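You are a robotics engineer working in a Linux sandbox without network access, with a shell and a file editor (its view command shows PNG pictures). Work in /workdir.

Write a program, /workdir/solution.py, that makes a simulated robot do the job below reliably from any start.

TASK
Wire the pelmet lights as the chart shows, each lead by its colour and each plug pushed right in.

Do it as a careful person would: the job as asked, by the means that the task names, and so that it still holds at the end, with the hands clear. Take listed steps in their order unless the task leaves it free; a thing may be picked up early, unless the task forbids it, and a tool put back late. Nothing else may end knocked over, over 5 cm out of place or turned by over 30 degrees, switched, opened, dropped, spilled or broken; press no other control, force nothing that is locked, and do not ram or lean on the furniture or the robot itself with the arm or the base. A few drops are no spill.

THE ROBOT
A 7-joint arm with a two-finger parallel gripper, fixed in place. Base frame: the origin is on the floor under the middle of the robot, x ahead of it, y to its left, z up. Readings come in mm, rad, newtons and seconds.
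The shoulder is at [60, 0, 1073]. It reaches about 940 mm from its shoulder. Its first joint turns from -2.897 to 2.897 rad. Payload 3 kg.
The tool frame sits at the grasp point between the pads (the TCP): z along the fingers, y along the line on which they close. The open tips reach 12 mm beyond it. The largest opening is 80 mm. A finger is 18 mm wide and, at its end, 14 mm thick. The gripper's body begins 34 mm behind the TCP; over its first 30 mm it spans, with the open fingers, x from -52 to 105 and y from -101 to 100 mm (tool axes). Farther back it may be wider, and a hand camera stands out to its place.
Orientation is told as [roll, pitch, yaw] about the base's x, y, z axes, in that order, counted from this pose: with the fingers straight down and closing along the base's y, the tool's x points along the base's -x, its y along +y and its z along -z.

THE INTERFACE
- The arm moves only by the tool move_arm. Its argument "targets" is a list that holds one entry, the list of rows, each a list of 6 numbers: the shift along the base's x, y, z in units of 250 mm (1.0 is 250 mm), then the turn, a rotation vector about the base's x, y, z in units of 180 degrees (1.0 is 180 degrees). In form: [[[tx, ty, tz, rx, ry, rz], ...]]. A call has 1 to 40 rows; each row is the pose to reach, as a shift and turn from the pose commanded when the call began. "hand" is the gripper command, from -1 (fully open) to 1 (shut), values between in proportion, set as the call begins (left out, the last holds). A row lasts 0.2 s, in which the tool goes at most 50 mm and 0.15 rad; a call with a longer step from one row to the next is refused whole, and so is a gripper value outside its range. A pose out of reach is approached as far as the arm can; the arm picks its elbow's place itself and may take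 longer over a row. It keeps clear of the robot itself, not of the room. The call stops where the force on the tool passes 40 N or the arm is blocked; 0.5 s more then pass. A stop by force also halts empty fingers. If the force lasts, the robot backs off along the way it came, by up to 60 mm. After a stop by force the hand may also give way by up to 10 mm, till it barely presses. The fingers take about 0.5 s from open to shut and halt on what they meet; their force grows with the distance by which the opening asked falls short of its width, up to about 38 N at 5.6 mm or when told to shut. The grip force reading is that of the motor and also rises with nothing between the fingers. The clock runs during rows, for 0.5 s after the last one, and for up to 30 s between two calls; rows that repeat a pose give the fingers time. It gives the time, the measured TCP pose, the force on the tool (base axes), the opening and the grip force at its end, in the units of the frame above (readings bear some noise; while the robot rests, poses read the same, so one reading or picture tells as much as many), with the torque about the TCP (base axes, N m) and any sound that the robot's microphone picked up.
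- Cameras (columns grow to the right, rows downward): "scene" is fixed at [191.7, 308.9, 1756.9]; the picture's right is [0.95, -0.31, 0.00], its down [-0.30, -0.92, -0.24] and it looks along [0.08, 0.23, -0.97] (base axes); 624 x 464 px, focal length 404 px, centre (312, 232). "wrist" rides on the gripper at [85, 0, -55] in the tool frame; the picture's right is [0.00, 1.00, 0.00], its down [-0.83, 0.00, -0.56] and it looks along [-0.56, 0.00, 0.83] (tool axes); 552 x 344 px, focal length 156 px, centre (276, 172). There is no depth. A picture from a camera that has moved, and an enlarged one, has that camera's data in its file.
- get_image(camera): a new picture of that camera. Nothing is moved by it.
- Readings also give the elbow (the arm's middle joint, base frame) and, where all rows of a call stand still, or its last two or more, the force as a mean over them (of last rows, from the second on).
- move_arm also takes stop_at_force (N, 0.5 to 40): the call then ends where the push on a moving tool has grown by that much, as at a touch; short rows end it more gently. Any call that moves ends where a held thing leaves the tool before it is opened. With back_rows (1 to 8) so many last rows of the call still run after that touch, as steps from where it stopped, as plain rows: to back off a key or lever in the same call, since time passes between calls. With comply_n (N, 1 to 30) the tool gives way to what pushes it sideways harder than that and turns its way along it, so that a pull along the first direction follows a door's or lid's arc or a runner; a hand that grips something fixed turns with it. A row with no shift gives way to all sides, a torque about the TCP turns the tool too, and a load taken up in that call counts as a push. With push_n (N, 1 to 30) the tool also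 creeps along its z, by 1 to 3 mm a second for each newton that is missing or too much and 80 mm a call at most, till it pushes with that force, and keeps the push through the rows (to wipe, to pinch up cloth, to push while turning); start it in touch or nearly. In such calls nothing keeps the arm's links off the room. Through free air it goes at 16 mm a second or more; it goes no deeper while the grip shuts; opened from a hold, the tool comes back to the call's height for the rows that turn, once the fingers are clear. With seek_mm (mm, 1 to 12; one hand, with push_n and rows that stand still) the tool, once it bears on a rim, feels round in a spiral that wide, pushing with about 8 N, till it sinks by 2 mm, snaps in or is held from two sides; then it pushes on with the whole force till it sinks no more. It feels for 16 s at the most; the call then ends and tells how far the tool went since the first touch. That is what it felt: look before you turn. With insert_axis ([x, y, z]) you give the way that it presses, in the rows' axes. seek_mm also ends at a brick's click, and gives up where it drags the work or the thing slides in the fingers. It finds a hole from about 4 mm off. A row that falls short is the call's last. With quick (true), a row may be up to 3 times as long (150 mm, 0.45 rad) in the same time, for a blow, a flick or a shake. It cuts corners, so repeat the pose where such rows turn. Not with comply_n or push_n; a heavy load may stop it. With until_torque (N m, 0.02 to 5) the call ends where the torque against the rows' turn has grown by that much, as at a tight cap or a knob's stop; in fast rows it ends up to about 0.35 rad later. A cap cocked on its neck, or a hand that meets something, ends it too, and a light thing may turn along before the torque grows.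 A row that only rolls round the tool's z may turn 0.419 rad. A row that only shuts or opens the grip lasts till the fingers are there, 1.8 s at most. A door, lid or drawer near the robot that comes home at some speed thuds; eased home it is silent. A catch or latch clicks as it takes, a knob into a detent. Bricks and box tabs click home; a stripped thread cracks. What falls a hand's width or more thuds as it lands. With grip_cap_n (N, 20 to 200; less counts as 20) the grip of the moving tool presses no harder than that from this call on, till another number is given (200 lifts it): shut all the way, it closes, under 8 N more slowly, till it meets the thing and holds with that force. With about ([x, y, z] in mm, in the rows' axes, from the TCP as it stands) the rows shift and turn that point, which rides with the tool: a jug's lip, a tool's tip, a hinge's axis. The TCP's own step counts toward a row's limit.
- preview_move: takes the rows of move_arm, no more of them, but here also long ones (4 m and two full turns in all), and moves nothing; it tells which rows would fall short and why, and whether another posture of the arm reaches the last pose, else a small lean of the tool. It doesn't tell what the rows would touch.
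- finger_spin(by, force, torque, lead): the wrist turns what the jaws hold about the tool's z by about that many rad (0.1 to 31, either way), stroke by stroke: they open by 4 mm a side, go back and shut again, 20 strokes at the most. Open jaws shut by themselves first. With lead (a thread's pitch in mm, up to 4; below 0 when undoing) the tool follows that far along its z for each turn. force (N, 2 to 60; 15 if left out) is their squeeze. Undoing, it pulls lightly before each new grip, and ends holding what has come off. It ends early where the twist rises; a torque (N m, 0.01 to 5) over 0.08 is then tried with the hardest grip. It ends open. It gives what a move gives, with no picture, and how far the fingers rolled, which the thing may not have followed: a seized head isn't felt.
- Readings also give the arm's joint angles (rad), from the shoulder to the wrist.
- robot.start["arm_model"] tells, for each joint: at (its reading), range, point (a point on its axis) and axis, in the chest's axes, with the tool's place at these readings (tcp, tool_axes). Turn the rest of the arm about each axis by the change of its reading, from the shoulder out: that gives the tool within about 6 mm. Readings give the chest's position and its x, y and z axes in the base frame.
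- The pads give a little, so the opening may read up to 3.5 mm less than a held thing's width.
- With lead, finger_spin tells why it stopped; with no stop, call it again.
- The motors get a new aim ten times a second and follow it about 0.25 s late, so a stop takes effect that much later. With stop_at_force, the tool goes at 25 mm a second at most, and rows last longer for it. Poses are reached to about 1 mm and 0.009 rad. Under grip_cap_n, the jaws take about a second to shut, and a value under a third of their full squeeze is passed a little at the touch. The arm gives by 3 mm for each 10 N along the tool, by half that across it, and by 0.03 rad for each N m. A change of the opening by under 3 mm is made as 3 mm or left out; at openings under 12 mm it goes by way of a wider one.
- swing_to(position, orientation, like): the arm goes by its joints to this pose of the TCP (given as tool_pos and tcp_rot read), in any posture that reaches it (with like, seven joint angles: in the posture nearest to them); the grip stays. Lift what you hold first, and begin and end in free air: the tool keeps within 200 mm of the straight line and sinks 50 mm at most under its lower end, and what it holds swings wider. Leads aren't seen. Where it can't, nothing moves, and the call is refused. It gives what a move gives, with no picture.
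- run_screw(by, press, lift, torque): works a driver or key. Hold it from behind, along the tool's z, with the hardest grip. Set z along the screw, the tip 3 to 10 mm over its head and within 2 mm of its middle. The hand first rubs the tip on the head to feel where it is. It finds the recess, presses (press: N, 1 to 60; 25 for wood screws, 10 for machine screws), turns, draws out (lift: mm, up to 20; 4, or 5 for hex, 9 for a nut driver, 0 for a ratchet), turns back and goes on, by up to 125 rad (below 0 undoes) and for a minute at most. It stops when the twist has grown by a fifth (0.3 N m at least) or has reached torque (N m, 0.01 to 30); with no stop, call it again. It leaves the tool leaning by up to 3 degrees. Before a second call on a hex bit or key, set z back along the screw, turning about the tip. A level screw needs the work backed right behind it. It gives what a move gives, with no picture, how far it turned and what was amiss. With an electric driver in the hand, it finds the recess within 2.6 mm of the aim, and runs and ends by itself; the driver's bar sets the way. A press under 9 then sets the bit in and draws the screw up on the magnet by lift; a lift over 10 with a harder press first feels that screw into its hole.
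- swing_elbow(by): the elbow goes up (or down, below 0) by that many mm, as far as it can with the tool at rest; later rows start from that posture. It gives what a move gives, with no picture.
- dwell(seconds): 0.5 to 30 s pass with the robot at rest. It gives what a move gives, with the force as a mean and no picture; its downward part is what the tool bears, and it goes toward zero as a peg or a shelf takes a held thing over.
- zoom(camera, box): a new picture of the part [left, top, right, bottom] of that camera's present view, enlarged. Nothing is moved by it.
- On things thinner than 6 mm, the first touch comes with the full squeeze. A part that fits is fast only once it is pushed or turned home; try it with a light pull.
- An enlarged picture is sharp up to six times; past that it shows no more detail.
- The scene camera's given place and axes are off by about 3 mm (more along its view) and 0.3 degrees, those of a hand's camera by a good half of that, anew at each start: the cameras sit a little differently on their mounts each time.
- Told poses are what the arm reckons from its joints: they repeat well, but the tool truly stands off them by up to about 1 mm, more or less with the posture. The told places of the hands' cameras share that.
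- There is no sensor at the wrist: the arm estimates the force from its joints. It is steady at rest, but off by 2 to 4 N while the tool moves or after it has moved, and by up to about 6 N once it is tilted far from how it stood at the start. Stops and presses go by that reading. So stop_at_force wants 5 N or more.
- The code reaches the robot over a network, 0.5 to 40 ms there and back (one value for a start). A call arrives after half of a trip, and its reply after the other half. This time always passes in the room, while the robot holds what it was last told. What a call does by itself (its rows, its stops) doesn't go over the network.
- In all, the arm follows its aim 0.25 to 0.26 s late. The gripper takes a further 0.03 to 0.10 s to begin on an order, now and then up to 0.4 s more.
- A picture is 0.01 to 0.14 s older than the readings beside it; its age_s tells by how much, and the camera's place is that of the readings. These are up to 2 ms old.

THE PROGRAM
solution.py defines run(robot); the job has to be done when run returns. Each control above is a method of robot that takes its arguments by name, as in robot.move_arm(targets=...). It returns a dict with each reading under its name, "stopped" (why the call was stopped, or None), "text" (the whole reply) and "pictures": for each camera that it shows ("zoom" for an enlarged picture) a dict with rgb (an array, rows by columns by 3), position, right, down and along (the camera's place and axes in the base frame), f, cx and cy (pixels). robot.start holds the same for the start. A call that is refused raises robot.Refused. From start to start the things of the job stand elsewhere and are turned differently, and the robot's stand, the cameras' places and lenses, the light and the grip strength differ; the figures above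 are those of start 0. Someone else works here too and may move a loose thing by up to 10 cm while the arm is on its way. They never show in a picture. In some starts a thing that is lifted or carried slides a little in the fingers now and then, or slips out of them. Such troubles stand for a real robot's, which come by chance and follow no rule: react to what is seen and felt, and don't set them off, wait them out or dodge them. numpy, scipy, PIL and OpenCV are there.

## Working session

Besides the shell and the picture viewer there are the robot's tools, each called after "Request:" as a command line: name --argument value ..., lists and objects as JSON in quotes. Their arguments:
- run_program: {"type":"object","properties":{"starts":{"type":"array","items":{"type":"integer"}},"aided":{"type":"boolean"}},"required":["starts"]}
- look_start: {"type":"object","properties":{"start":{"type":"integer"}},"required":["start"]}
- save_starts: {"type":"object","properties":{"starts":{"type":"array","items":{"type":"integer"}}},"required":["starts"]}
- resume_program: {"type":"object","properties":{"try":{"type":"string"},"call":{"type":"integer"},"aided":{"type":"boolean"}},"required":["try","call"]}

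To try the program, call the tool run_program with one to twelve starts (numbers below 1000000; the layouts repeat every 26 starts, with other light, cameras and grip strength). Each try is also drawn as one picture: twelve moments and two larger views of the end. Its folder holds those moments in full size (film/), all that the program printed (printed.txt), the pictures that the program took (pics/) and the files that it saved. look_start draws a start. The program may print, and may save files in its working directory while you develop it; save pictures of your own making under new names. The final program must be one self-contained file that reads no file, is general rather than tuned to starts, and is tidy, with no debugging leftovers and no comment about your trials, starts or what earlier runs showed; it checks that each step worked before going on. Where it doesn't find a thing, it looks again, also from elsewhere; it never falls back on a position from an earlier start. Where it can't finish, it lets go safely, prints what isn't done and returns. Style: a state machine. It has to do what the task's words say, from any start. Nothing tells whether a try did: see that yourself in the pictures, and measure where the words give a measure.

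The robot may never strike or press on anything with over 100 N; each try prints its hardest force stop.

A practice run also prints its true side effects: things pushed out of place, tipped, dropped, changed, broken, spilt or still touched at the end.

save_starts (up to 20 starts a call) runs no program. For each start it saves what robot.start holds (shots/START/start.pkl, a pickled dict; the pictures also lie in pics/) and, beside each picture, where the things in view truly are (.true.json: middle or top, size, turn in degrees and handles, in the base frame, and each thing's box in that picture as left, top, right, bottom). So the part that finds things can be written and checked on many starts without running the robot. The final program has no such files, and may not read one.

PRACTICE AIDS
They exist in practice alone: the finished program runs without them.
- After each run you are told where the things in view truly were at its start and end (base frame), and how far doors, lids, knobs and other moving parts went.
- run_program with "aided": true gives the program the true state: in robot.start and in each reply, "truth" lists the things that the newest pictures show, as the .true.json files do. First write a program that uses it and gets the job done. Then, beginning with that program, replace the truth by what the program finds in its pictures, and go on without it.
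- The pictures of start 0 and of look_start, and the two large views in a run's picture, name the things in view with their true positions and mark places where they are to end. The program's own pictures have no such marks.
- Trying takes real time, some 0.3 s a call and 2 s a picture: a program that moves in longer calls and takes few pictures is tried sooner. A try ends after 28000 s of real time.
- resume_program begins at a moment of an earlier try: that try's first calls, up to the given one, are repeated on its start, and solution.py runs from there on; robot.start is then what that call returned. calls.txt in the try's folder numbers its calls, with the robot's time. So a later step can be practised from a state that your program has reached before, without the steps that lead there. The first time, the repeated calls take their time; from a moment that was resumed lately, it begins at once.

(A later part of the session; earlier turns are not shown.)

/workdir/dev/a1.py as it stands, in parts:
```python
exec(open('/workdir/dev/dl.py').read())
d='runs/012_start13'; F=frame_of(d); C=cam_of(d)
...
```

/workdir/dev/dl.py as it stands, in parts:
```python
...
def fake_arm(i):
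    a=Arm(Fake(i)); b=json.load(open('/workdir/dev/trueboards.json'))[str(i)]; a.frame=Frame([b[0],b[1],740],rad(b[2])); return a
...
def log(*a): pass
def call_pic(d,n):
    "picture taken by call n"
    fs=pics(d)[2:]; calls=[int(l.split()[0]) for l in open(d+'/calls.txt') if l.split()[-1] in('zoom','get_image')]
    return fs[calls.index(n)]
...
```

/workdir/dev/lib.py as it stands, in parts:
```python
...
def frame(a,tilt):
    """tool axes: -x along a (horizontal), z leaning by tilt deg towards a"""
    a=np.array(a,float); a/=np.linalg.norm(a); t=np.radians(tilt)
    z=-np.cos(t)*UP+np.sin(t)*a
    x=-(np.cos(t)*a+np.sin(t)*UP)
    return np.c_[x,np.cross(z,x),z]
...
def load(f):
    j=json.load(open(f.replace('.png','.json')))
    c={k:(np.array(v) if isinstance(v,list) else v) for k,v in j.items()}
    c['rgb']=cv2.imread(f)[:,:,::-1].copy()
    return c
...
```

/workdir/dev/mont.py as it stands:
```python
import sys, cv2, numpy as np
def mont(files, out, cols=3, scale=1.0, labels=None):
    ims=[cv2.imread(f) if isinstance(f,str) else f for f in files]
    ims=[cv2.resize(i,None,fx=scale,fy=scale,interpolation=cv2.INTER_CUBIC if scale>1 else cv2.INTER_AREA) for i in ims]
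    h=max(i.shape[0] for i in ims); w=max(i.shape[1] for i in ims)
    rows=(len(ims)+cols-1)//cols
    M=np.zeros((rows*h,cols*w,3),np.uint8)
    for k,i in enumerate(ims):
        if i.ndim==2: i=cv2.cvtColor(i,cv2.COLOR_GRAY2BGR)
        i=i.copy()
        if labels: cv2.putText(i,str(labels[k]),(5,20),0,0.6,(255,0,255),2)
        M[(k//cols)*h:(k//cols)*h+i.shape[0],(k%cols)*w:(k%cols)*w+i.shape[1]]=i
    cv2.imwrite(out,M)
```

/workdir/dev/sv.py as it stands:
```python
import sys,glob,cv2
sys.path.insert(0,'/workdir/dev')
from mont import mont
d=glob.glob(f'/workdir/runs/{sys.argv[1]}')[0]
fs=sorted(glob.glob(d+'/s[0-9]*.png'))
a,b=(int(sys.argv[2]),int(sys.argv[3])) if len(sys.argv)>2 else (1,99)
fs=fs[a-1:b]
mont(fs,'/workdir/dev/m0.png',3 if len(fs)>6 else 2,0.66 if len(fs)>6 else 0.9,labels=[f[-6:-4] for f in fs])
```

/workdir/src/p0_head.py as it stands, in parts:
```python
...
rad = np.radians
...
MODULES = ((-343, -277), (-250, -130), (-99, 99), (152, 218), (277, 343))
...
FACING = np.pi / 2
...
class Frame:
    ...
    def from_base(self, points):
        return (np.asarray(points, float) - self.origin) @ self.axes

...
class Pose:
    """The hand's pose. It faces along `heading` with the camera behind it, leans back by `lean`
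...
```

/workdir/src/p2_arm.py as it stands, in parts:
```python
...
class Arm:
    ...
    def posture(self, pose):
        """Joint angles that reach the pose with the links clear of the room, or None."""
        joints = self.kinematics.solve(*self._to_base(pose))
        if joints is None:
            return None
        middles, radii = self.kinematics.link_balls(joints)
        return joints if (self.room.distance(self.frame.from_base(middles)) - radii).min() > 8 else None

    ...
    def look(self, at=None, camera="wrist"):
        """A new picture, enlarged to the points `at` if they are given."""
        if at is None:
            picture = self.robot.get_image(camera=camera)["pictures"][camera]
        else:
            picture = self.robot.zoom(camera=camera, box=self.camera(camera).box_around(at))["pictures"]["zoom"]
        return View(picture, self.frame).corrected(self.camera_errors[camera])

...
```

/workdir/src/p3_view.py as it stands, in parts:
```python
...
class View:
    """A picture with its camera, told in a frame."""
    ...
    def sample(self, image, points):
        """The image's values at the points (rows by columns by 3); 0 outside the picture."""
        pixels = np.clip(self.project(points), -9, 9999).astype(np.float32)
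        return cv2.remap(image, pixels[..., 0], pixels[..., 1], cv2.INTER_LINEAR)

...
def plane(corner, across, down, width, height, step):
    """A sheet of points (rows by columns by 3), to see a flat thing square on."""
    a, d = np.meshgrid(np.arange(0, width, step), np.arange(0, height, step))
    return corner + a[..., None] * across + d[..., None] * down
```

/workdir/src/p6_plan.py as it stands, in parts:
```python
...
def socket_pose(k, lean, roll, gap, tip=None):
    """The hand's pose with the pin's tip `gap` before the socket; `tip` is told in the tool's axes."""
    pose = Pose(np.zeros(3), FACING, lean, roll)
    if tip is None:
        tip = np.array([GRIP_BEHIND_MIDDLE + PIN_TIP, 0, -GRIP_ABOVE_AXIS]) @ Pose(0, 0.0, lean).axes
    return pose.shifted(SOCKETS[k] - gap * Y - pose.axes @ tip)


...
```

View /workdir/start0/pics/000_scene.png

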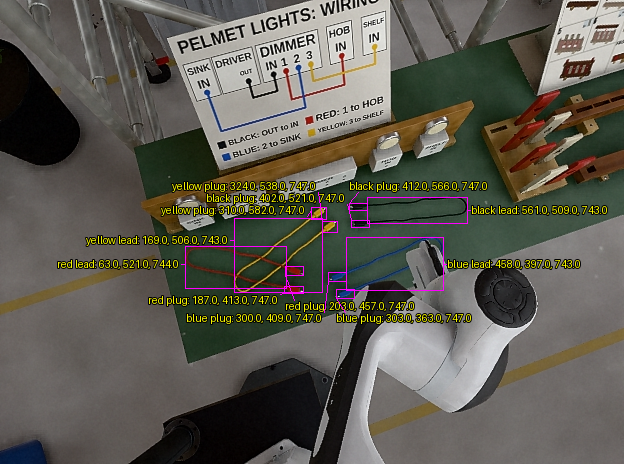

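```bash
cd /workdir && python3 dev/sv.py 012_start0 1 12; cat runs/012_start0/log.txt | cut -c1-200 | head -90
```

```text
[14] FRAME [324.68550139408893, 634.4367845657943, 739.7770081067956, 6.808190662041915e-05]
[14] CAM [-0.5373543799286338, 1.1579431527065724, -1.8433847691928027, -0.00020775728192906818, 0.0003769130970714777, 9.002142683686035e-06]
[14] ['blue', 'black', 'black', 'red', 'blue', 'yellow', 'red', 'yellow']
[20] SURVEY 1 black(76.6,-112.7,7.0 h167 p0.0) black(87.6,-65.8,7.0 h170 p0.0) red(-138.4,-220.9,7.0 h-31 p0.0) red(-121.3,-177.0,7.0 h-39 p0.0) blue(-22.7,-270.9,7.0 h-175 p0.0) blue(-25.9,-224.7,7.0
[20] lay stiff black(20.0,-170.0,7.0 h-180 p0.0) 1.02
[20] MOVE black (139.7,-80.7,16.3 h123 l25 r0) slack 54.00 twist -38.00 False
[24]    < move_arm stopped in row 9: the force on the tool changed by as much as was asked; the commanded pose now lies on the row's line, as far along as the tool got [] [-1.3, 1.2, 2.1]
[24] cable off by [0.9, 2.6, 0.0] down -0.32
[25] shut 2.00
[27] laid 2.00
[35] SURVEY 2 black(19.8,-171.0,7.0 h-176 p0.0) black(64.4,-108.4,7.0 h130 p0.0) red(-138.1,-220.6,7.0 h-31 p0.0) red(-121.7,-176.6,7.0 h-41 p0.0) blue(-22.5,-270.7,7.0 h-176 p0.0) blue(-26.0,-225.2,7
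[35] lay stiff yellow(160.0,-90.0,7.0 h60 p0.0) 1.12
[35] MOVE yellow (-67.0,-66.0,16.3 h56 l25 r0) slack 54.00 twist 38.00 False
[39]    < move_arm stopped in row 9: the force on the tool changed by as much as was asked; the commanded pose now lies on the row's line, as far along as the tool got [] [-0.8, 0.4, 0.3]
[39] cable off by [0.4, -1.2, 0.0] down -0.12
[40] shut 2.30
[42] laid 2.30
[50] SURVEY 3 black(19.7,-171.2,7.0 h-179 p0.0) black(62.9,-109.7,7.0 h125 p0.0) red(-74.8,-217.2,7.0 h-89 p0.0) red(-130.7,-223.4,7.0 h-114 p0.0) blue(-25.8,-224.8,7.0 h-176 p0.0) blue(-22.8,-270.6,7
[50] PLUG black(62.9,-109.7,7.0 h125 p0.0) twist 0.00 to OUT 0.00
[52] hover black(61.6,-108.4,7.0 h129 p0.0) 0.94
[54] hover black(61.9,-108.8,8.0 h129 p-4.0) 0.90
[57] shut 13.10
[60] held black(-5.5,-0.1,-5.8 h0 p-10.0) 0.54 13.10
[62]    < move_arm stopped in row 4: the force on the tool changed by as much as was asked; the commanded pose now lies on the row's line, as far along as the tool got [] [-0.6, 2.5, -1.1]
[62] felt 3.34
[63]    < move_arm stopped in row 3: it sank and bears again, or is held from two sides; the commanded pose is now the measured one ['heard: snap'] [-0.8, -0.4, -1.6]
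[63] pushed 22 -2.09 True [-0.8, -0.4, -1.6] [0.3, 2.1, 1.4]
[71] SURVEY 4 black(-80.9,-194.6,7.0 h-89 p0.0) red(-125.2,-223.7,7.0 h-90 p0.0) red(-91.0,-224.9,7.0 h-83 p0.0) blue(-22.7,-270.7,7.0 h-175 p0.0) blue(-26.0,-225.1,7.0 h-178 p0.0) yellow(24.7,-86.9,7
[71] PLUG yellow(24.7,-86.9,7.0 h65 p0.0) twist 0.00 to SHELF 0.00
[73] hover yellow(25.7,-85.4,7.0 h66 p0.0) 0.92
[75] hover yellow(24.5,-88.1,9.7 h66 p-4.0) 0.90
[78] shut 13.00
[81] held yellow(1.3,0.4,-10.6 h0 p0.8) 0.79 13.00
[83]    < move_arm stopped in row 3: the force on the tool changed by as much as was asked; the commanded pose now lies on the row's line, as far along as the tool got [] [-0.6, 0.5, -0.3]
[83] felt 4.24
[84]    < move_arm stopped in row 3: it sank and bears again, or is held from two sides; the commanded pose is now the measured one ['heard: snap'] [-0.8, -3.3, -1.1]
[84] pushed 22 -5.06 True [-0.8, -3.3, -1.1] [0.1, 5.1, 0.4]
[92] SURVEY 5 black(-53.8,-190.9,7.0 h-113 p0.0) red(-78.1,-190.9,7.0 h-149 p0.0) blue(-22.5,-270.7,7.0 h-177 p0.0) blue(-26.1,-224.8,7.0 h-178 p0.0) yellow(68.8,-151.4,7.0 h-114 p0.0)
[92] lay stiff red(-160.0,-210.0,7.0 h-160 p0.0) 0.33
[92] MOVE red (-41.7,-162.5,16.3 h27 l25 r0) slack 30.00 twist 0.00 True
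[96]    < move_arm stopped in row 8: the force on the tool changed by as much as was asked; the commanded pose now lies on the row's line, as far along as the tool got [] [-1.4, 1.9, 1.1]
[96] cable off by [0.1, -0.2, 0.0] down 0.08
[97] shut 4.90
[99]    < move_arm stopped in row 8: the force on the tool changed by as much as was asked; the commanded pose now lies on the row's line, as far along as the tool got [] [-2.7, -0.7, 3.4]
[99] laid 4.70
[107] SURVEY 6 black(-152.1,-229.7,7.0 h-131 p0.0) red(-179.6,-224.3,7.0 h-144 p0.0) red(-176.7,-191.4,7.0 h-180 p0.0) blue(-22.8,-270.9,7.0 h-177 p0.0) blue(-26.4,-225.3,7.0 h-179 p0.0) yellow(52.2,-
[107] PLUG blue(-22.8,-270.9,7.0 h-177 p0.0) twist 0.00 to SINK 0.00
[109] hover blue(-23.8,-271.0,7.0 h-176 p0.0) 0.92
[111] hover blue(-22.3,-270.7,8.8 h-176 p-3.6) 0.90
[114] shut 13.00
[117] held blue(8.5,0.8,-11.4 h0 p1.8) 0.90 13.00
[119]    < move_arm stopped in row 10: the force on the tool changed by as much as was asked; the commanded pose now lies on the row's line, as far along as the tool got [] [1.1, 2.0, -0.3]
[119] felt -7.89
[120] pushed 22 -9.29 False [-0.4, -4.2, 3.0] [-0.5, 9.3, 0.9]
[121]    < move_arm stopped in row 3: it sank and bears again, or is held from two sides; the commanded pose is now the measured one [] [-0.1, 1.2, 1.7]
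[121] pushed 30 -9.55 False [-0.1, 1.2, 1.7] [-0.3, 9.5, 0.7]
[121] TROUBLE no snap
[131] SURVEY 7 black(-155.4,-227.2,7.0 h-130 p0.0) red(-177.1,-191.6,7.0 h178 p0.0) red(-179.0,-224.9,7.0 h-150 p0.0) blue(-309.6,-144.0,7.0 h93 p0.0) blue(-46.6,-197.2,7.0 h42 p0.0) yellow(52.7,-151.
[131] PLUG blue(-309.6,-144.0,7.0 h93 p0.0) twist 0.00 to SINK 0.00
[133] hover blue(-310.0,-142.5,7.0 h93 p0.0) 0.92
[135] hover blue(-309.8,-144.2,8.7 h93 p-3.0) 0.90
[138] shut 13.00
[141] held blue(7.7,0.6,-10.5 h0 p1.2) 0.90 13.00
[143]    < move_arm stopped in row 10: the force on the tool changed by as much as was asked; the commanded pose now lies on the row's line, as far along as the tool got [] [-2.3, 2.5, 0.6]
[143] felt -7.66
[144] pushed 22 -9.11 False [2.6, -9.3, 3.1] [-0.0, 9.1, 0.5]
[145]    < move_arm stopped in row 3: it sank and bears again, or is held from two sides; the commanded pose is now the measured one [] [-1.0, -1.3, 0.7]
[145] pushed 30 -9.66 False [-1.0, -1.3, 0.7] [-0.4, 9.7, 0.4]
[145] TROUBLE no snap
[155] SURVEY 8 black(-155.8,-227.9,7.0 h-132 p0.0) red(-176.8,-191.8,7.0 h-179 p0.0) red(-178.6,-225.1,7.0 h-147 p0.0) blue(-309.8,-144.8,7.0 h90 p0.0) blue(-46.0,-198.3,7.0 h40 p0.0) yellow(53.0,-151
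[155] PLUG blue(-309.8,-144.8,7.0 h90 p0.0) twist -24.00 to SINK 0.00
[157] hover blue(-308.8,-143.3,7.0 h93 p0.0) 0.93
[159] hover blue(-309.8,-145.1,9.2 h91 p-3.4) 0.92
[162] shut 13.10
[165] held blue(12.5,0.5,-12.0 h0 p-0.8) 0.89 13.10
[167]    < move_arm stopped in row 9: the force on the tool changed by as much as was asked; the commanded pose now lies on the row's line, as far along as the tool got [] [-0.9, 1.1, -1.6]
[167] felt -7.21
[168] pushed 22 -9.95 False [-5.1, -6.7, -4.6] [0.1, 9.9, 2.7]
[169]    < move_arm stopped in row 3: it sank and bears again, or is held from two sides; the commanded pose is now the measured one [] [0.0, -1.2, -0.2]
[169] pushed 30 -10.39 False [0.0, -1.2, -0.2] [-0.1, 10.4, 2.0]
[169] TROUBLE no snap
[179] SURVEY 9 black(-155.6,-227.4,7.0 h-130 p0.0) red(-177.2,-191.4,7.0 h179 p0.0) red(-179.8,-224.1,7.0 h-145 p0.0) blue(-311.6,-141.3,7.0 h90 p0.0) blue(-46.2,-198.2,7.0 h42 p0.0) yellow(51.2,-150.
[179] PLUG blue(-311.6,-141.3,7.0 h90 p0.0) twist 33.00 to SINK 0.00
[181] hover blue(-312.4,-139.8,7.0 h93 p0.0) 0.92
[183] hover blue(-311.8,-140.7,8.3 h95 p-3.2) 0.85
[186] shut 13.10
[189] held blue(7.2,0.4,-10.0 h0 p-1.2) 0.89 13.10
[191]    < move_arm stopped in row 10: the force on the tool changed by as much as was asked; the commanded pose now lies on the row's line, as far along as the tool got [] [-0.2, 2.3, -2.8]
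[191] felt -8.12
[192] pushed 22 -9.40 False [1.2, -10.1, 2.4] [0.3, 9.4, -0.2]
```

View /workdir/dev/m0.png

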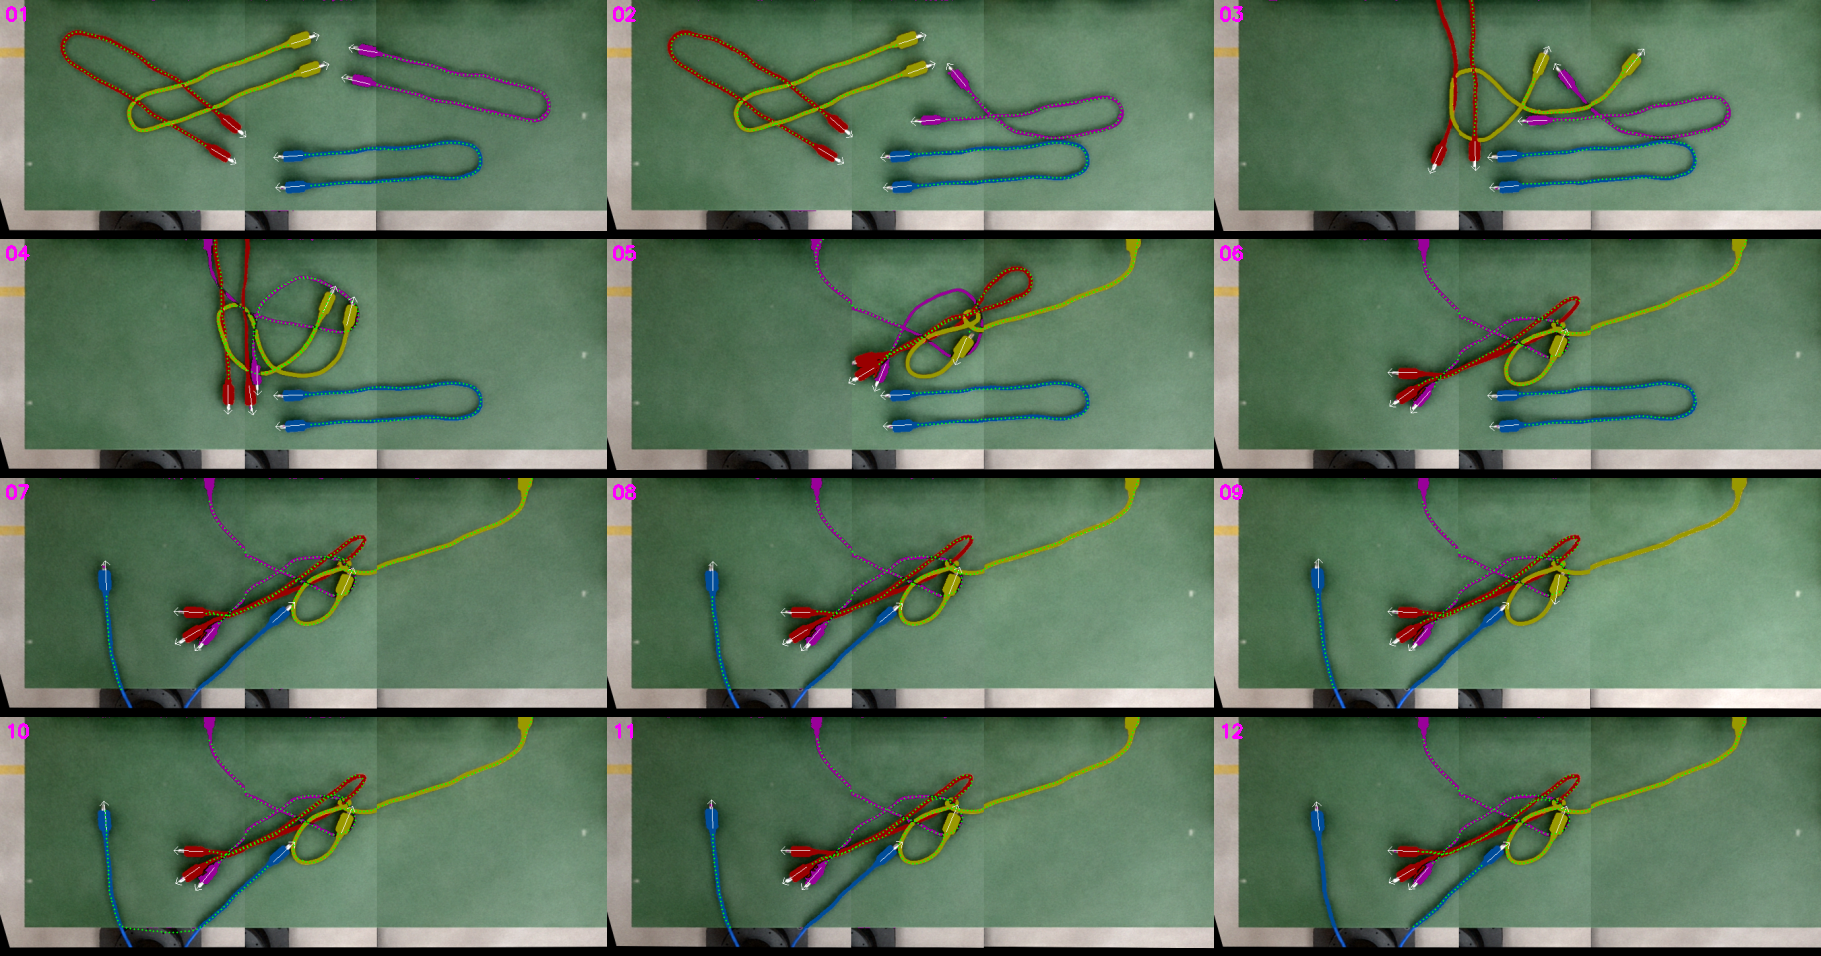

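```bash
cd /workdir && cat dev/mont.py && cat > dev/lay.py <<'E'
exec(open('/workdir/dev/dl.py').read())
out=[]
for i in range(26):
    a=fake_arm(i); v=View(a.robot.start['pictures']['scene'],a.frame)
    M=plane(np.array([-450.,40,3]),X,-Y,900,380,2.0)
    im=np.clip(v.sample(v.rgb,M)*1.6,0,255).astype(np.uint8)[:,:,::-1].copy()
    T=json.load(open(glob.glob(f'/workdir/shots/{i}/pics/*scene.true.json')[0]))
    T=T if isinstance(T,list) else T['things']
    for x0,x1 in MODULES: cv2.rectangle(im,(int((x0+450)/2),0),(int((x1+450)/2),20),(255,255,255),1)
    sh=a.frame.from_base(a.kinematics.shoulder)
    cv2.putText(im,f'{i} sh {sh[0]:.0f},{sh[1]:.0f}',(3,185),0,0.5,(0,255,255),1)
    out.append(im)
out+= [np.zeros_like(out[0])]*2
cv2.imwrite('/workdir/dev/m0.png',np.vstack([np.hstack(out[k:k+4]) for k in range(0,28,4)]))
E
python3 dev/lay.py
```

```text
import sys, cv2, numpy as np
def mont(files, out, cols=3, scale=1.0, labels=None):
    ims=[cv2.imread(f) if isinstance(f,str) else f for f in files]
    ims=[cv2.resize(i,None,fx=scale,fy=scale,interpolation=cv2.INTER_CUBIC if scale>1 else cv2.INTER_AREA) for i in ims]
    h=max(i.shape[0] for i in ims); w=max(i.shape[1] for i in ims)
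    rows=(len(ims)+cols-1)//cols
    M=np.zeros((rows*h,cols*w,3),np.uint8)
    for k,i in enumerate(ims):
        if i.ndim==2: i=cv2.cvtColor(i,cv2.COLOR_GRAY2BGR)
        i=i.copy()
        if labels: cv2.putText(i,str(labels[k]),(5,20),0,0.6,(255,0,255),2)
        M[(k//cols)*h:(k//cols)*h+i.shape[0],(k%cols)*w:(k%cols)*w+i.shape[1]]=i
    cv2.imwrite(out,M)
```

View /workdir/dev/m0.png

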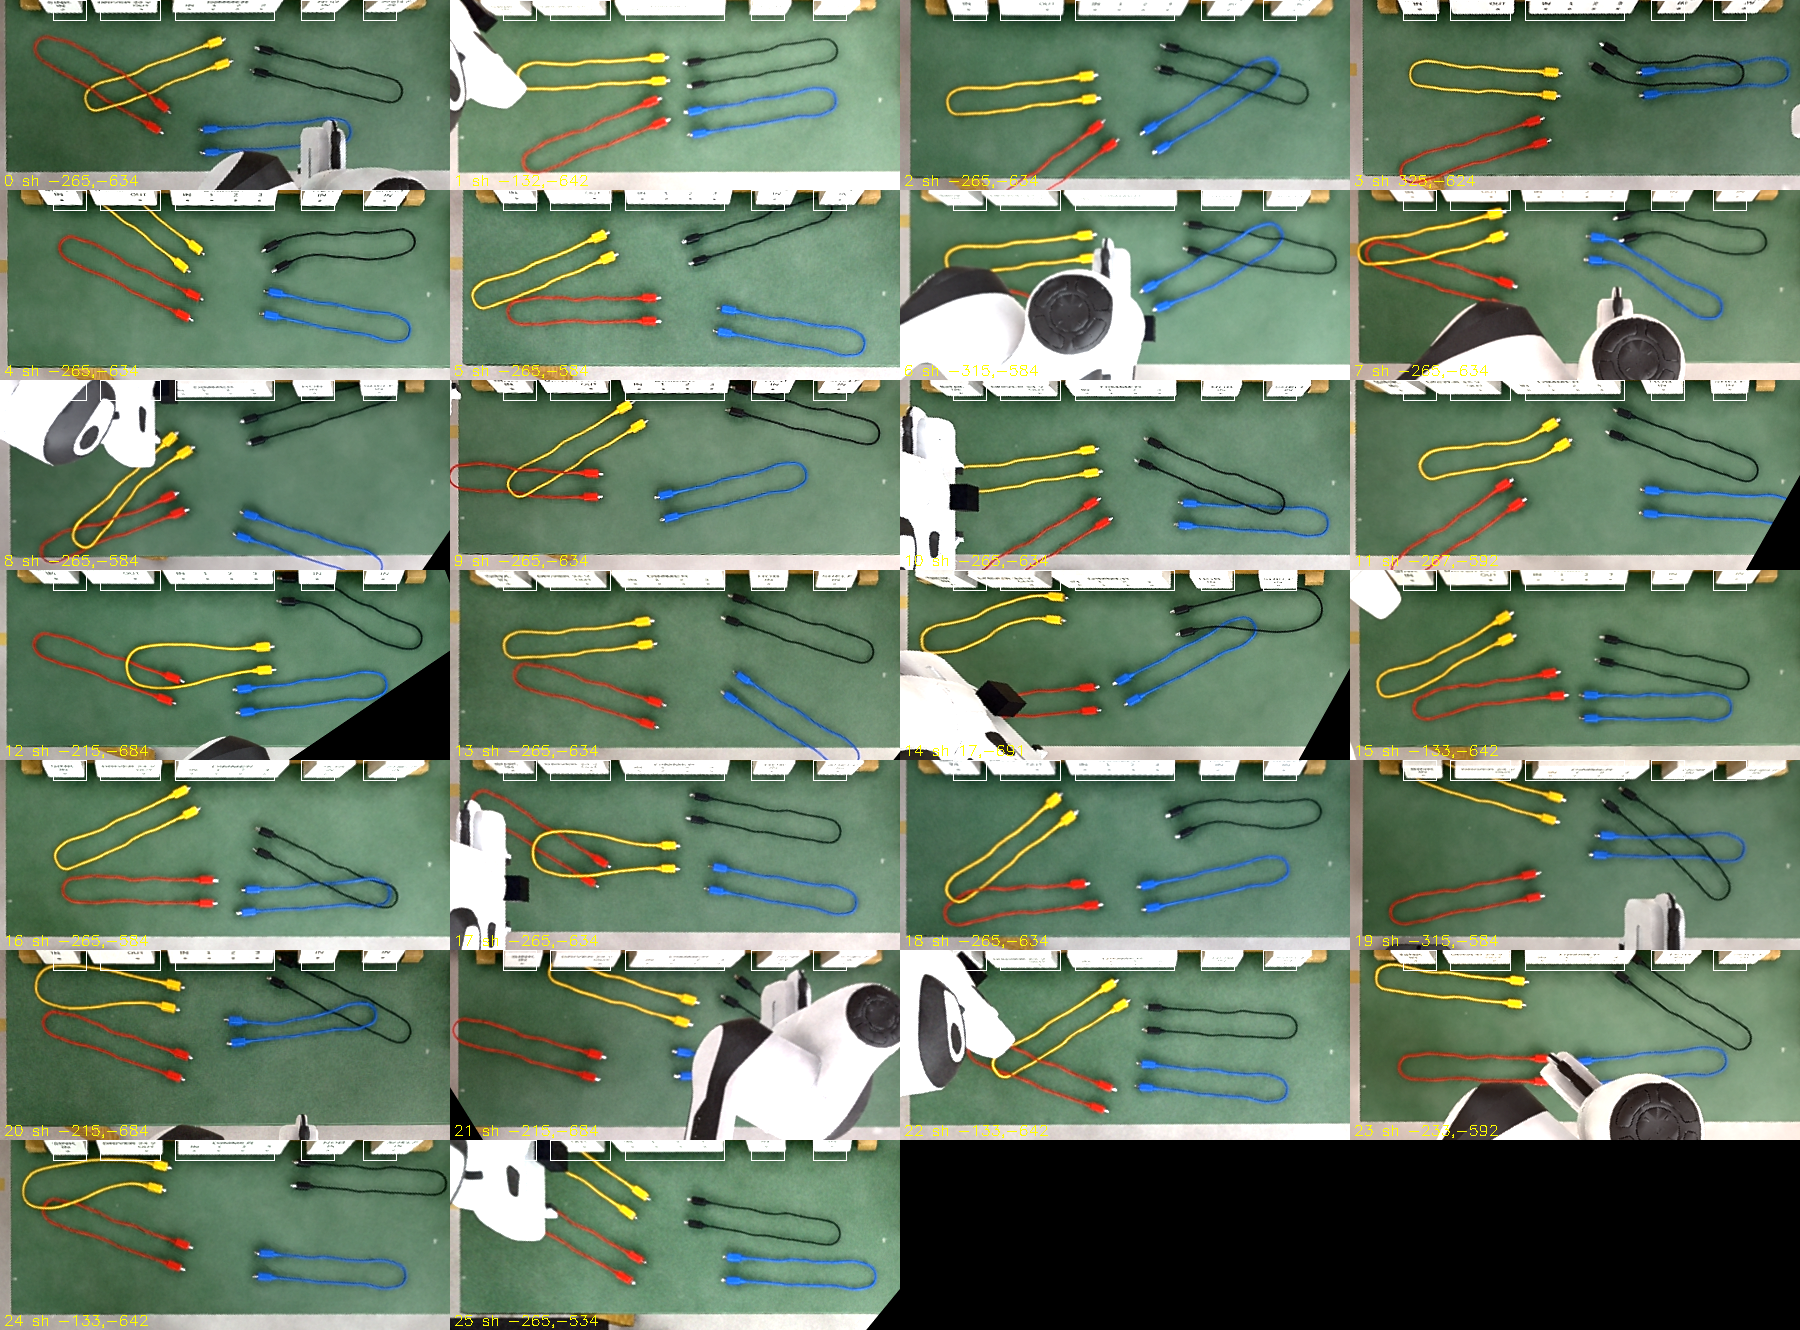

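```bash
cd /workdir && cat > dev/held.py <<'E'
exec(open('/workdir/dev/dl.py').read())
fs=[];lb=[]
for d in sys.argv[2:]:
  for d in sorted(glob.glob('/workdir/runs/'+d)):
    seen={}
    for l in open(d+'/log.txt'):
        m=re.match(r'\[(\d+)\] '+sys.argv[1]+r' (\w+)\((.*)\)',l)
        if m and seen.get(m.group(2),0)<2:
            seen[m.group(2)]=seen.get(m.group(2),0)+1
            fs.append(call_pic(d,int(m.group(1)))); lb.append(m.group(3))
mont(fs[:16],'/workdir/dev/m0.png',4,0.8,labels=lb)
E
python3 dev/held.py held '012_*'
```

```text
(no output)
```

View /workdir/dev/m0.png

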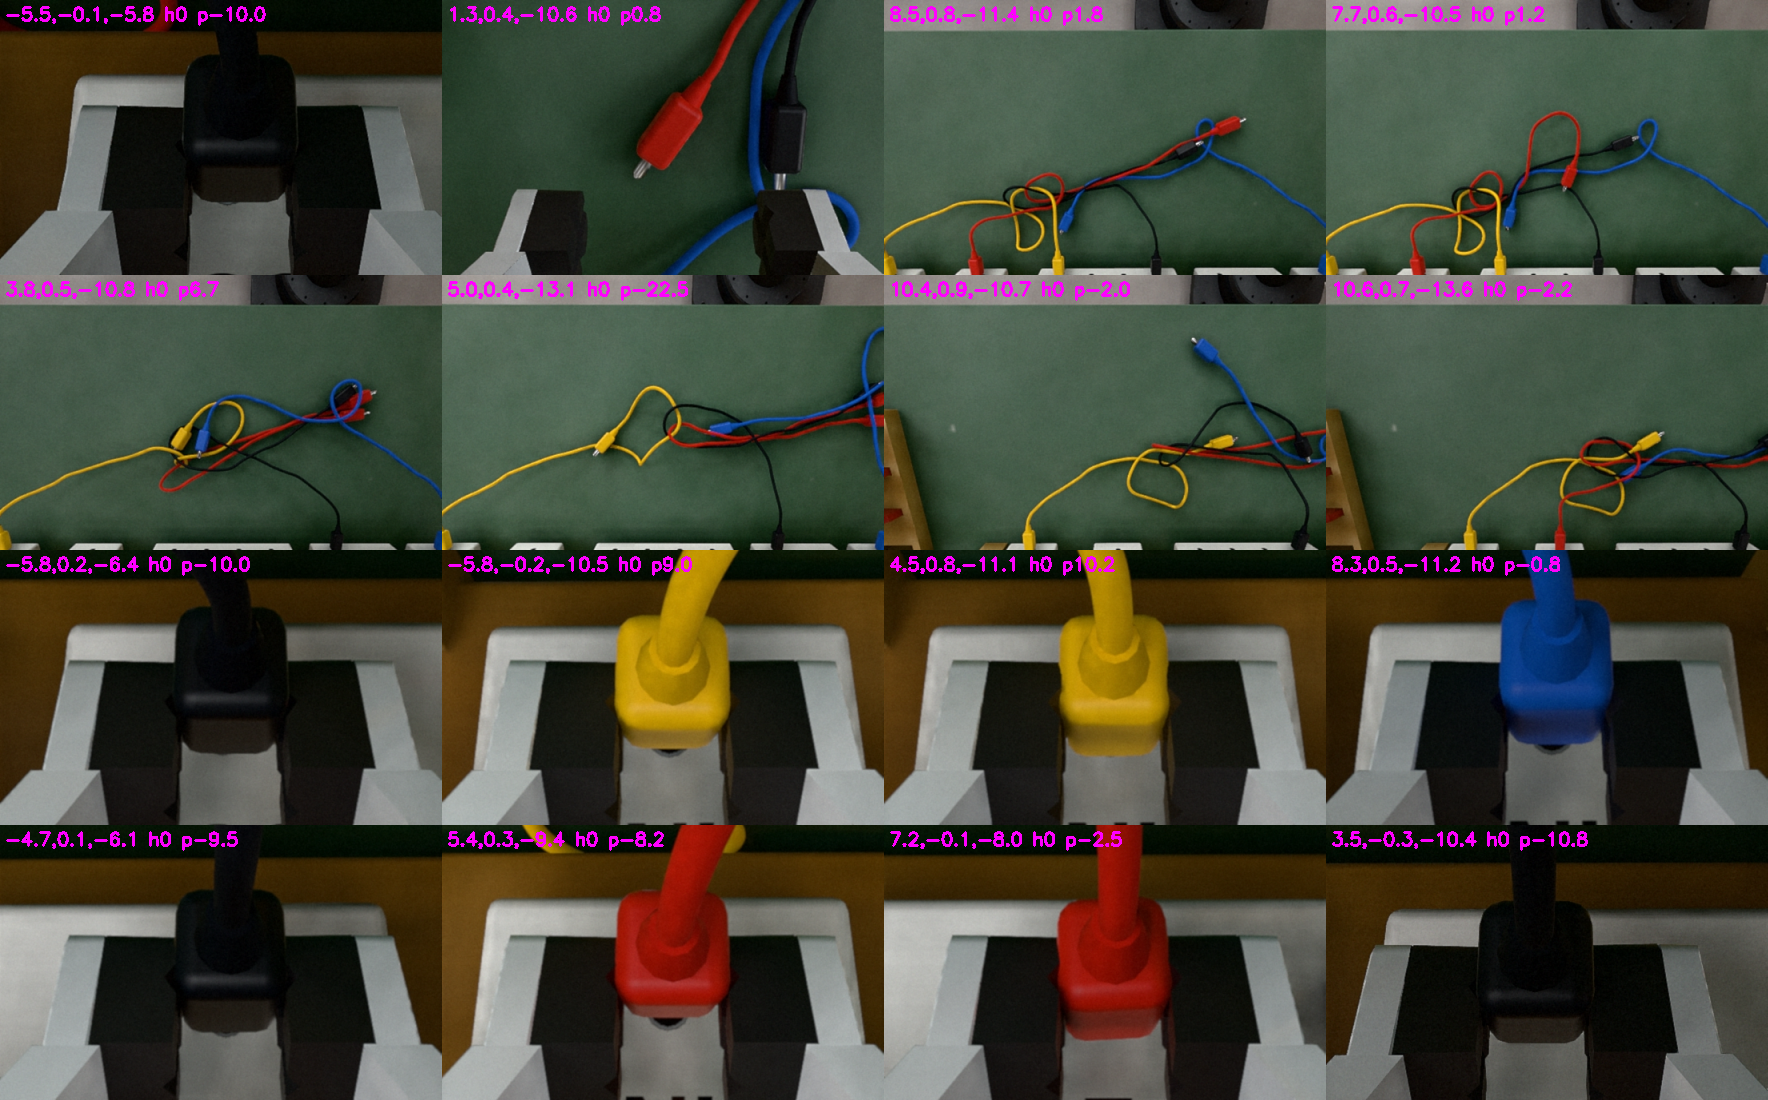

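```bash
cd /workdir && n=$(grep -n "fell short" runs/012_start24/log.txt | head -1 | cut -d: -f1); sed -n "$((n-14)),$((n+4))p" runs/012_start24/log.txt | cut -c1-260; ls runs/012_start24 | head; ls runs/012_start24/film; ls runs/012_start24/pics | wc -l; ls runs/012_start13/pics | wc -l; du -sh runs; df -h /workdir | tail -1
```

```text
[130]    < move_arm stopped in row 3: it sank and bears again, or is held from two sides; the commanded pose is now the measured one [] [-0.1, 0.7, 1.0]
[130] pushed 30 -5.51 False [-0.1, 0.7, 1.0] [-0.3, 5.5, 0.2]
[130] TROUBLE no snap
[140] SURVEY 8 black(-58.3,-209.8,7.0 h130 p0.0) red(-92.2,-171.3,7.0 h-24 p0.0) red(-129.0,-237.3,7.0 h-49 p0.0) blue(79.7,-189.9,7.0 h174 p0.0) blue(78.8,-235.5,7.0 h177 p0.0) yellow(314.5,-141.7,7.0 h42 p0.0) yellow(220.6,-86.0,7.0 h84 p0.0)
[140] PLUG black(-58.3,-209.8,7.0 h130 p0.0) twist 0.00 to IN 0.00
[142] hover black(-60.2,-207.5,7.0 h125 p0.0) 0.92
[144] hover black(-60.0,-207.3,7.4 h125 p-5.4) 0.88
[147] shut 13.30
[150] held black(3.3,-0.1,-8.0 h0 p1.8) 0.52 13.10
[152]    < move_arm stopped in row 9: the force on the tool changed by as much as was asked; the commanded pose now lies on the row's line, as far along as the tool got [] [-0.4, 0.4, 0.5]
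[152] felt -6.47
[153] pushed 22 -7.03 False [2.2, -7.5, -6.5] [0.1, 7.0, -0.1]
[154]    < move_arm stopped in row 3: it sank and bears again, or is held from two sides; the commanded pose is now the measured one ['heard: snap'] [-0.6, 0.0, -0.5]
[154] pushed 30 -11.31 True [-0.6, 0.0, -0.5] [-0.3, 11.3, 0.2]
[157] TROUBLE the arm fell short
[160] TROUBLE the arm fell short
[163] TROUBLE the arm fell short
[165] TROUBLE the arm fell short
[167] TROUBLE the arm fell short
calls.txt
film
film.png
log.txt
pics
printed.txt
s01.png
s02.png
s03.png
s04.png
00_0s.png
01_428s.png
02_1486s.png
03_3386s.png
04_5110s.png
05_7709s.png
06_10490s.png
07_13560s.png
08_16651s.png
09_20445s.png
10_25103s.png
11_29423s.png
96
196
369M	runs
/dev/vda        252G  1.8G   80G   3% /
```

```bash
cd /workdir && sed -n 150,168p runs/012_start24/calls.txt | cut -c1-200; sed -n 155,160p runs/012_start24/log.txt >/dev/null; head -c 600 runs/012_start24/printed.txt; python3 - <<'E'
import sys; sys.path.insert(0,'/workdir/dev')
from mont import mont
mont(['/workdir/runs/012_start24/film/01_428s.png','/workdir/runs/012_start24/film/02_1486s.png'],'/workdir/dev/m0.png',2,1.0)
E
```

```text
150 348.4 s zoom
151 349.5 s move_arm
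152 351.9 s move_arm
153 365.4 s move_arm
154 375.4 s move_arm
155 376.9 s move_arm
156 378.4 s move_arm
157 379.2 s move_arm
158 380.3 s move_arm
159 381.8 s move_arm
160 382.9 s move_arm
161 384.1 s move_arm
162 385.5 s move_arm
163 386.7 s move_arm
164 387.8 s move_arm
165 388.9 s move_arm
166 390.0 s move_arm
167 391.1 s move_arm
168 392.3 s move_arm
```

View /workdir/dev/m0.png

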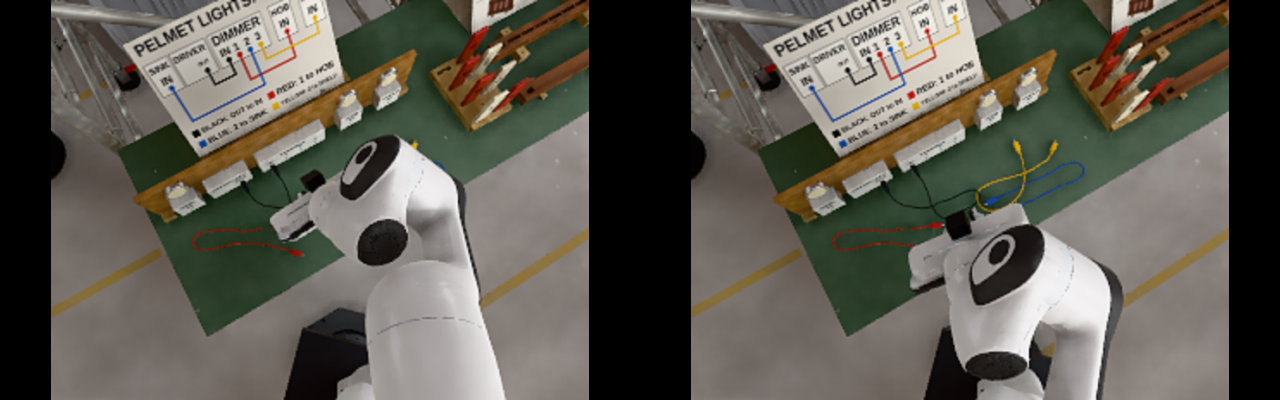

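```bash
cd /workdir && grep -E "FRAME|CAM" runs/012_start24/log.txt && cat > dev/x5.py <<'E'
def run(robot):
    s=robot.start
    print(s['text'][:900])
    print([k for k in s])
    for rows in ([[0,0,0,0,0,0],[0,0,0.1,0,0,0],[0,0,0.2,0,0,0]],):
        print(robot.preview_move(targets=[rows])['text'][:600])
        r=robot.move_arm(targets=[rows]); print(r['text'][:900])
E
cp dev/x5.py solution.py
```

```text
[14] FRAME [607.145524196343, 357.90039452230536, 739.2360714401748, -0.7872899607794749]
[14] CAM [0.684971777691615, -0.7107644469294885, 0.22020560348031715, -0.00017720606705021327, -0.0015406280142956834, -0.0032926973172945624]
```

Request:
resume_program --try "012_start24" --call 157

```text
start 24: the program ran to its end; ended at 380 s after 2 calls; force stops 0; side effects: none; picture: runs/014_start24/film.png
truly, at the start (base frame, mm): black lead middle [795.0, 113.0, 743.0]; black plug middle [674.0, 216.0, 747.0], turned -111.0 degrees; black plug middle [708.0, 246.0, 747.0], turned 43.0 degrees; red lead middle [336.0, 438.0, 743.0]; red plug middle [381.0, 285.0, 747.0], turned 59.0 degrees; red plug middle [423.0, 305.0, 747.0], turned -133.0 degrees; blue lead middle [612.0, 38.0, 743.0]; blue plug middle [492.0, 142.0, 747.0], turned -148.0 degrees; blue plug middle [527.0, 173.0, 747.0], turned -134.0 degrees; yellow lead middle [370.0, 537.0, 744.0]; yellow plug middle [464.0, 422.0, 747.0], turned 130.0 degrees; yellow plug middle [503.0, 446.0, 747.0], turned 123.0 degrees
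truly, at the end (base frame, mm): black lead middle [483.0, 309.0, 768.0]; black plug middle [549.0, 398.0, 790.0], turned -42.0 degrees; black plug middle [484.0, 463.0, 790.0], turned 118.0 degrees; red lead middle [347.0, 444.0, 743.0]; blue lead middle [612.0, 38.0, 743.0]; blue plug middle [492.0, 143.0, 747.0], turned 136.0 degrees; yellow lead middle [592.0, 131.0, 746.0]; yellow plug middle [728.0, 36.0, 747.0], turned -102.0 degrees; yellow plug middle [703.0, 140.0, 749.0], turned 37.0 degrees; wiring chart middle [720.0, 485.0, 1013.0], turned -45.0 degrees
time: 379.2
tool_pos: [539.8, 382.1, 829.9]
tcp_rot: [0.079, -0.41, 0.803]
force: [-1.4, 0.0, 0.4]
torque: [-0.13, -0.07, -0.08]
opening: 24.1
grip_force: 0.1
joint angles: [0.871, 0.784, -0.461, 1.663, -2.133, -0.572, 2.093]
elbow: [265.0, 187.0, 1244.9]
out of reach, approached as far as the arm can: row 1 (row 1: joint 6, 7 at its end (1 is at the shoulder); short by 20.0 mm and 0.017 rad)
joints allow a turn about the tool's z of: [0.0, -6.283]
chest position: [0.0, -0.1, 1072.8]
chest axes: [[1.0, 0.0, 0.0], [0.0, 1.0, 0.0], [0.0, 0.0, 1.0]]
['stopped', 'text', 'time', 'tool_pos', 'tcp_rot', 'force', 'torque', 'opening', 'grip_force', 'joint angles', 'elbow', 'out of reach, approached as far as the arm can', "joints allow a turn about the tool's z of", 'chest position', 'chest axes', 'pictures', 'arm_model']
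would fall short: row 2, 3 (row 2: joint 6, 7 at its end (1 is at the shoulder); short by 10.0 mm and 0.017 rad; another posture of the arm reaches the last pose)
time: 380.1
tool_pos: [538.4, 381.5, 845.6]
tcp_rot: [0.077, -0.426, 0.81]
force: [-1.0, 0.7, 0.6]
torque: [-0.08, 0.11, 0.01]
opening: 24.1
grip_force: 0.1
joint angles: [0.874, 0.742, -0.464, 1.691, -2.135, -0.571, 2.079]
elbow: [260.1, 181.8, 1256.1]
out of reach, approached as far as the arm can: row 2 (row 2: joint 6, 7 at its end (1 is at the shoulder); short by 10.0 mm and 0.017 rad)
joints allow a turn about the tool's z of: [0.0, -6.283]
chest position: [-0.1, -0.1, 1072.8]
chest axes: [[1.0, -0.0001, 0.0001], [0.0001, 1.0, 0.0], [-0.0001, 0.0, 1.0]]
```

```bash
cd /workdir && cat > dev/t_sing.py <<'E'
exec(open('/workdir/dev/dl.py').read())
np.set_printoptions(precision=2,suppress=True,linewidth=200)
seen=set()
for i in range(26):
    a=fake_arm(i); sh=tuple(np.round(a.frame.from_base(a.kinematics.shoulder)/10).astype(int)*10)
    if i==0: print(a.kinematics.limits.T)
    if sh in seen: continue
    seen.add(sh)
    for lean in (25,34):
        row=[]
        for k in range(8):
            q=a.posture(socket_pose(k,rad(lean),0,0))
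            row.append('   none    ' if q is None else f'{q[4]:5.2f},{q[5]:5.2f}')
        print(i,list(map(int,sh[:2])),lean,' '.join(row))
    row=[]
    for x in (-300,-100,100,300):
        s=''
        for lean in (0,25,45,65):
            q=a.posture(Pose(np.array([x,-170,650.]),FACING,rad(lean))); s+='-' if q is None else '+'
        row.append(s)
    print('   hoist',row)
E
python3 dev/t_sing.py
```

```text
[[-2.86 -1.73 -2.86  0.1  -2.86 -0.58 -3.65]
 [ 2.86  1.73  2.86  3.04  2.86  3.12  2.08]]
0 [-260, -630] 25 -0.04,-0.12  0.10,-0.09  0.25,-0.02  0.32, 0.04  0.38, 0.11  0.42, 0.18  0.43, 0.40  0.38, 0.73
0 [-260, -630] 34  0.04,-0.36 -0.06,-0.33  0.01,-0.24  0.13,-0.18  0.30,-0.10  0.46,-0.01  0.64, 0.26  0.57, 0.59
   hoist ['++++', '++++', '-+++', '--++']
1 [-130, -640] 25 -0.22,-0.02 -0.02,-0.11  0.06,-0.10  0.11,-0.08  0.18,-0.04  0.26, 0.00  0.40, 0.17  0.42, 0.39
1 [-130, -640] 34  0.00,-0.25  0.02,-0.35 -0.04,-0.34 -0.05,-0.31 -0.03,-0.27  0.04,-0.22  0.41,-0.04  0.63, 0.25
   hoist ['++++', '++++', '++++', '-+++']
3 [320, -620] 25    none     -0.44, 0.46 -0.45, 0.27 -0.44, 0.19 -0.41, 0.11 -0.35, 0.04 -0.14,-0.09 -0.01,-0.14
3 [320, -620] 34    none     -0.65, 0.34 -0.62, 0.12 -0.51, 0.00 -0.34,-0.09 -0.16,-0.17  0.07,-0.32  0.01,-0.39
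   hoist ['---+', '-+++', '++++', '++++']
4 [-270, -630] 25 -0.04,-0.12  0.10,-0.09  0.25,-0.02  0.32, 0.04  0.38, 0.11  0.42, 0.18  0.43, 0.40  0.38, 0.73
4 [-270, -630] 34  0.04,-0.37 -0.06,-0.33  0.01,-0.24  0.13,-0.18  0.30,-0.10  0.46,-0.01  0.64, 0.26  0.57, 0.59
   hoist ['++++', '++++', '-+++', '--++']
5 [-270, -580] 25  0.00,-0.21  0.03,-0.18  0.21,-0.10  0.33,-0.04  0.43, 0.03  0.49, 0.12  0.50, 0.33  0.43, 0.62
5 [-270, -580] 34  0.06,-0.47 -0.12,-0.43 -0.08,-0.32  0.03,-0.25  0.21,-0.17  0.44,-0.08  0.74, 0.22  0.65, 0.52
   hoist ['++++', '++++', '++++', '--++']
6 [-310, -580] 25 -0.00,-0.22  0.11,-0.14  0.34,-0.04  0.44, 0.04  0.49, 0.12  0.51, 0.21  0.48, 0.44  0.39, 0.79
6 [-310, -580] 34 -0.01,-0.47 -0.13,-0.38  0.04,-0.25  0.22,-0.17  0.46,-0.07  0.65, 0.05  0.71, 0.34  0.59, 0.68
   hoist ['++++', '++++', '-+++', '---+']
8 [-260, -580] 25  0.00,-0.21  0.03,-0.18  0.20,-0.10  0.33,-0.04  0.43, 0.03  0.49, 0.11  0.50, 0.33  0.43, 0.62
8 [-260, -580] 34  0.06,-0.47 -0.12,-0.43 -0.08,-0.32  0.02,-0.25  0.21,-0.18  0.44,-0.08  0.74, 0.22  0.65, 0.52
   hoist ['++++', '++++', '++++', '--++']
11 [-270, -590] 25 -0.00,-0.20  0.05,-0.17  0.22,-0.09  0.33,-0.03  0.43, 0.05  0.48, 0.13  0.49, 0.35  0.42, 0.64
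11 [-270, -590] 34  0.05,-0.45 -0.11,-0.41 -0.07,-0.31  0.05,-0.24  0.23,-0.16  0.45,-0.07  0.72, 0.23  0.63, 0.54
   hoist ['++++', '++++', '++++', '--++']
12 [-210, -680] 25 -0.11,-0.00  0.06,-0.02  0.17, 0.03  0.23, 0.07  0.29, 0.12  0.33, 0.19  0.37, 0.38  0.35, 0.69
12 [-210, -680] 34  0.00,-0.24 -0.01,-0.26  0.04,-0.20  0.11,-0.16  0.22,-0.10  0.34,-0.03  0.55, 0.21  0.54, 0.53
   hoist ['++++', '++++', '-+++', '--++']
14 [20, -690] 25 -0.34, 0.26 -0.21, 0.07 -0.10, 0.01 -0.05,-0.01  0.01,-0.01  0.06,-0.00  0.20, 0.06  0.33, 0.21
14 [20, -690] 34 -0.44, 0.07 -0.10,-0.16 -0.00,-0.23  0.00,-0.25 -0.00,-0.25 -0.00,-0.25  0.08,-0.17  0.37, 0.00
   hoist ['-+++', '++++', '++++', '-+++']
19 [-320, -580] 25 -0.00,-0.22  0.11,-0.14  0.34,-0.03  0.44, 0.04  0.49, 0.12  0.51, 0.21  0.48, 0.44  0.39, 0.80
19 [-320, -580] 34 -0.01,-0.47 -0.13,-0.38  0.04,-0.25  0.23,-0.17  0.46,-0.07  0.65, 0.05  0.71, 0.34  0.59, 0.68
   hoist ['++++', '++++', '-+++', '---+']
23 [-230, -590] 25 -0.02,-0.19  0.02,-0.19  0.14,-0.12  0.25,-0.07  0.36,-0.01  0.44, 0.07  0.50, 0.28  0.45, 0.55
23 [-230, -590] 34  0.09,-0.43 -0.09,-0.44 -0.11,-0.35 -0.04,-0.29  0.09,-0.22  0.28,-0.14  0.71, 0.14  0.66, 0.45
   hoist ['++++', '++++', '++++', '--++']
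25 [-260, -530] 25  0.05,-0.31 -0.07,-0.27  0.09,-0.18  0.27,-0.12  0.45,-0.04  0.57, 0.06  0.58, 0.29  0.49, 0.56
25 [-260, -530] 34    none        none     -0.17,-0.40 -0.06,-0.32  0.12,-0.23  0.40,-0.14  0.85, 0.20  0.71, 0.49
   hoist ['++++', '++++', '++++', '--++']
```

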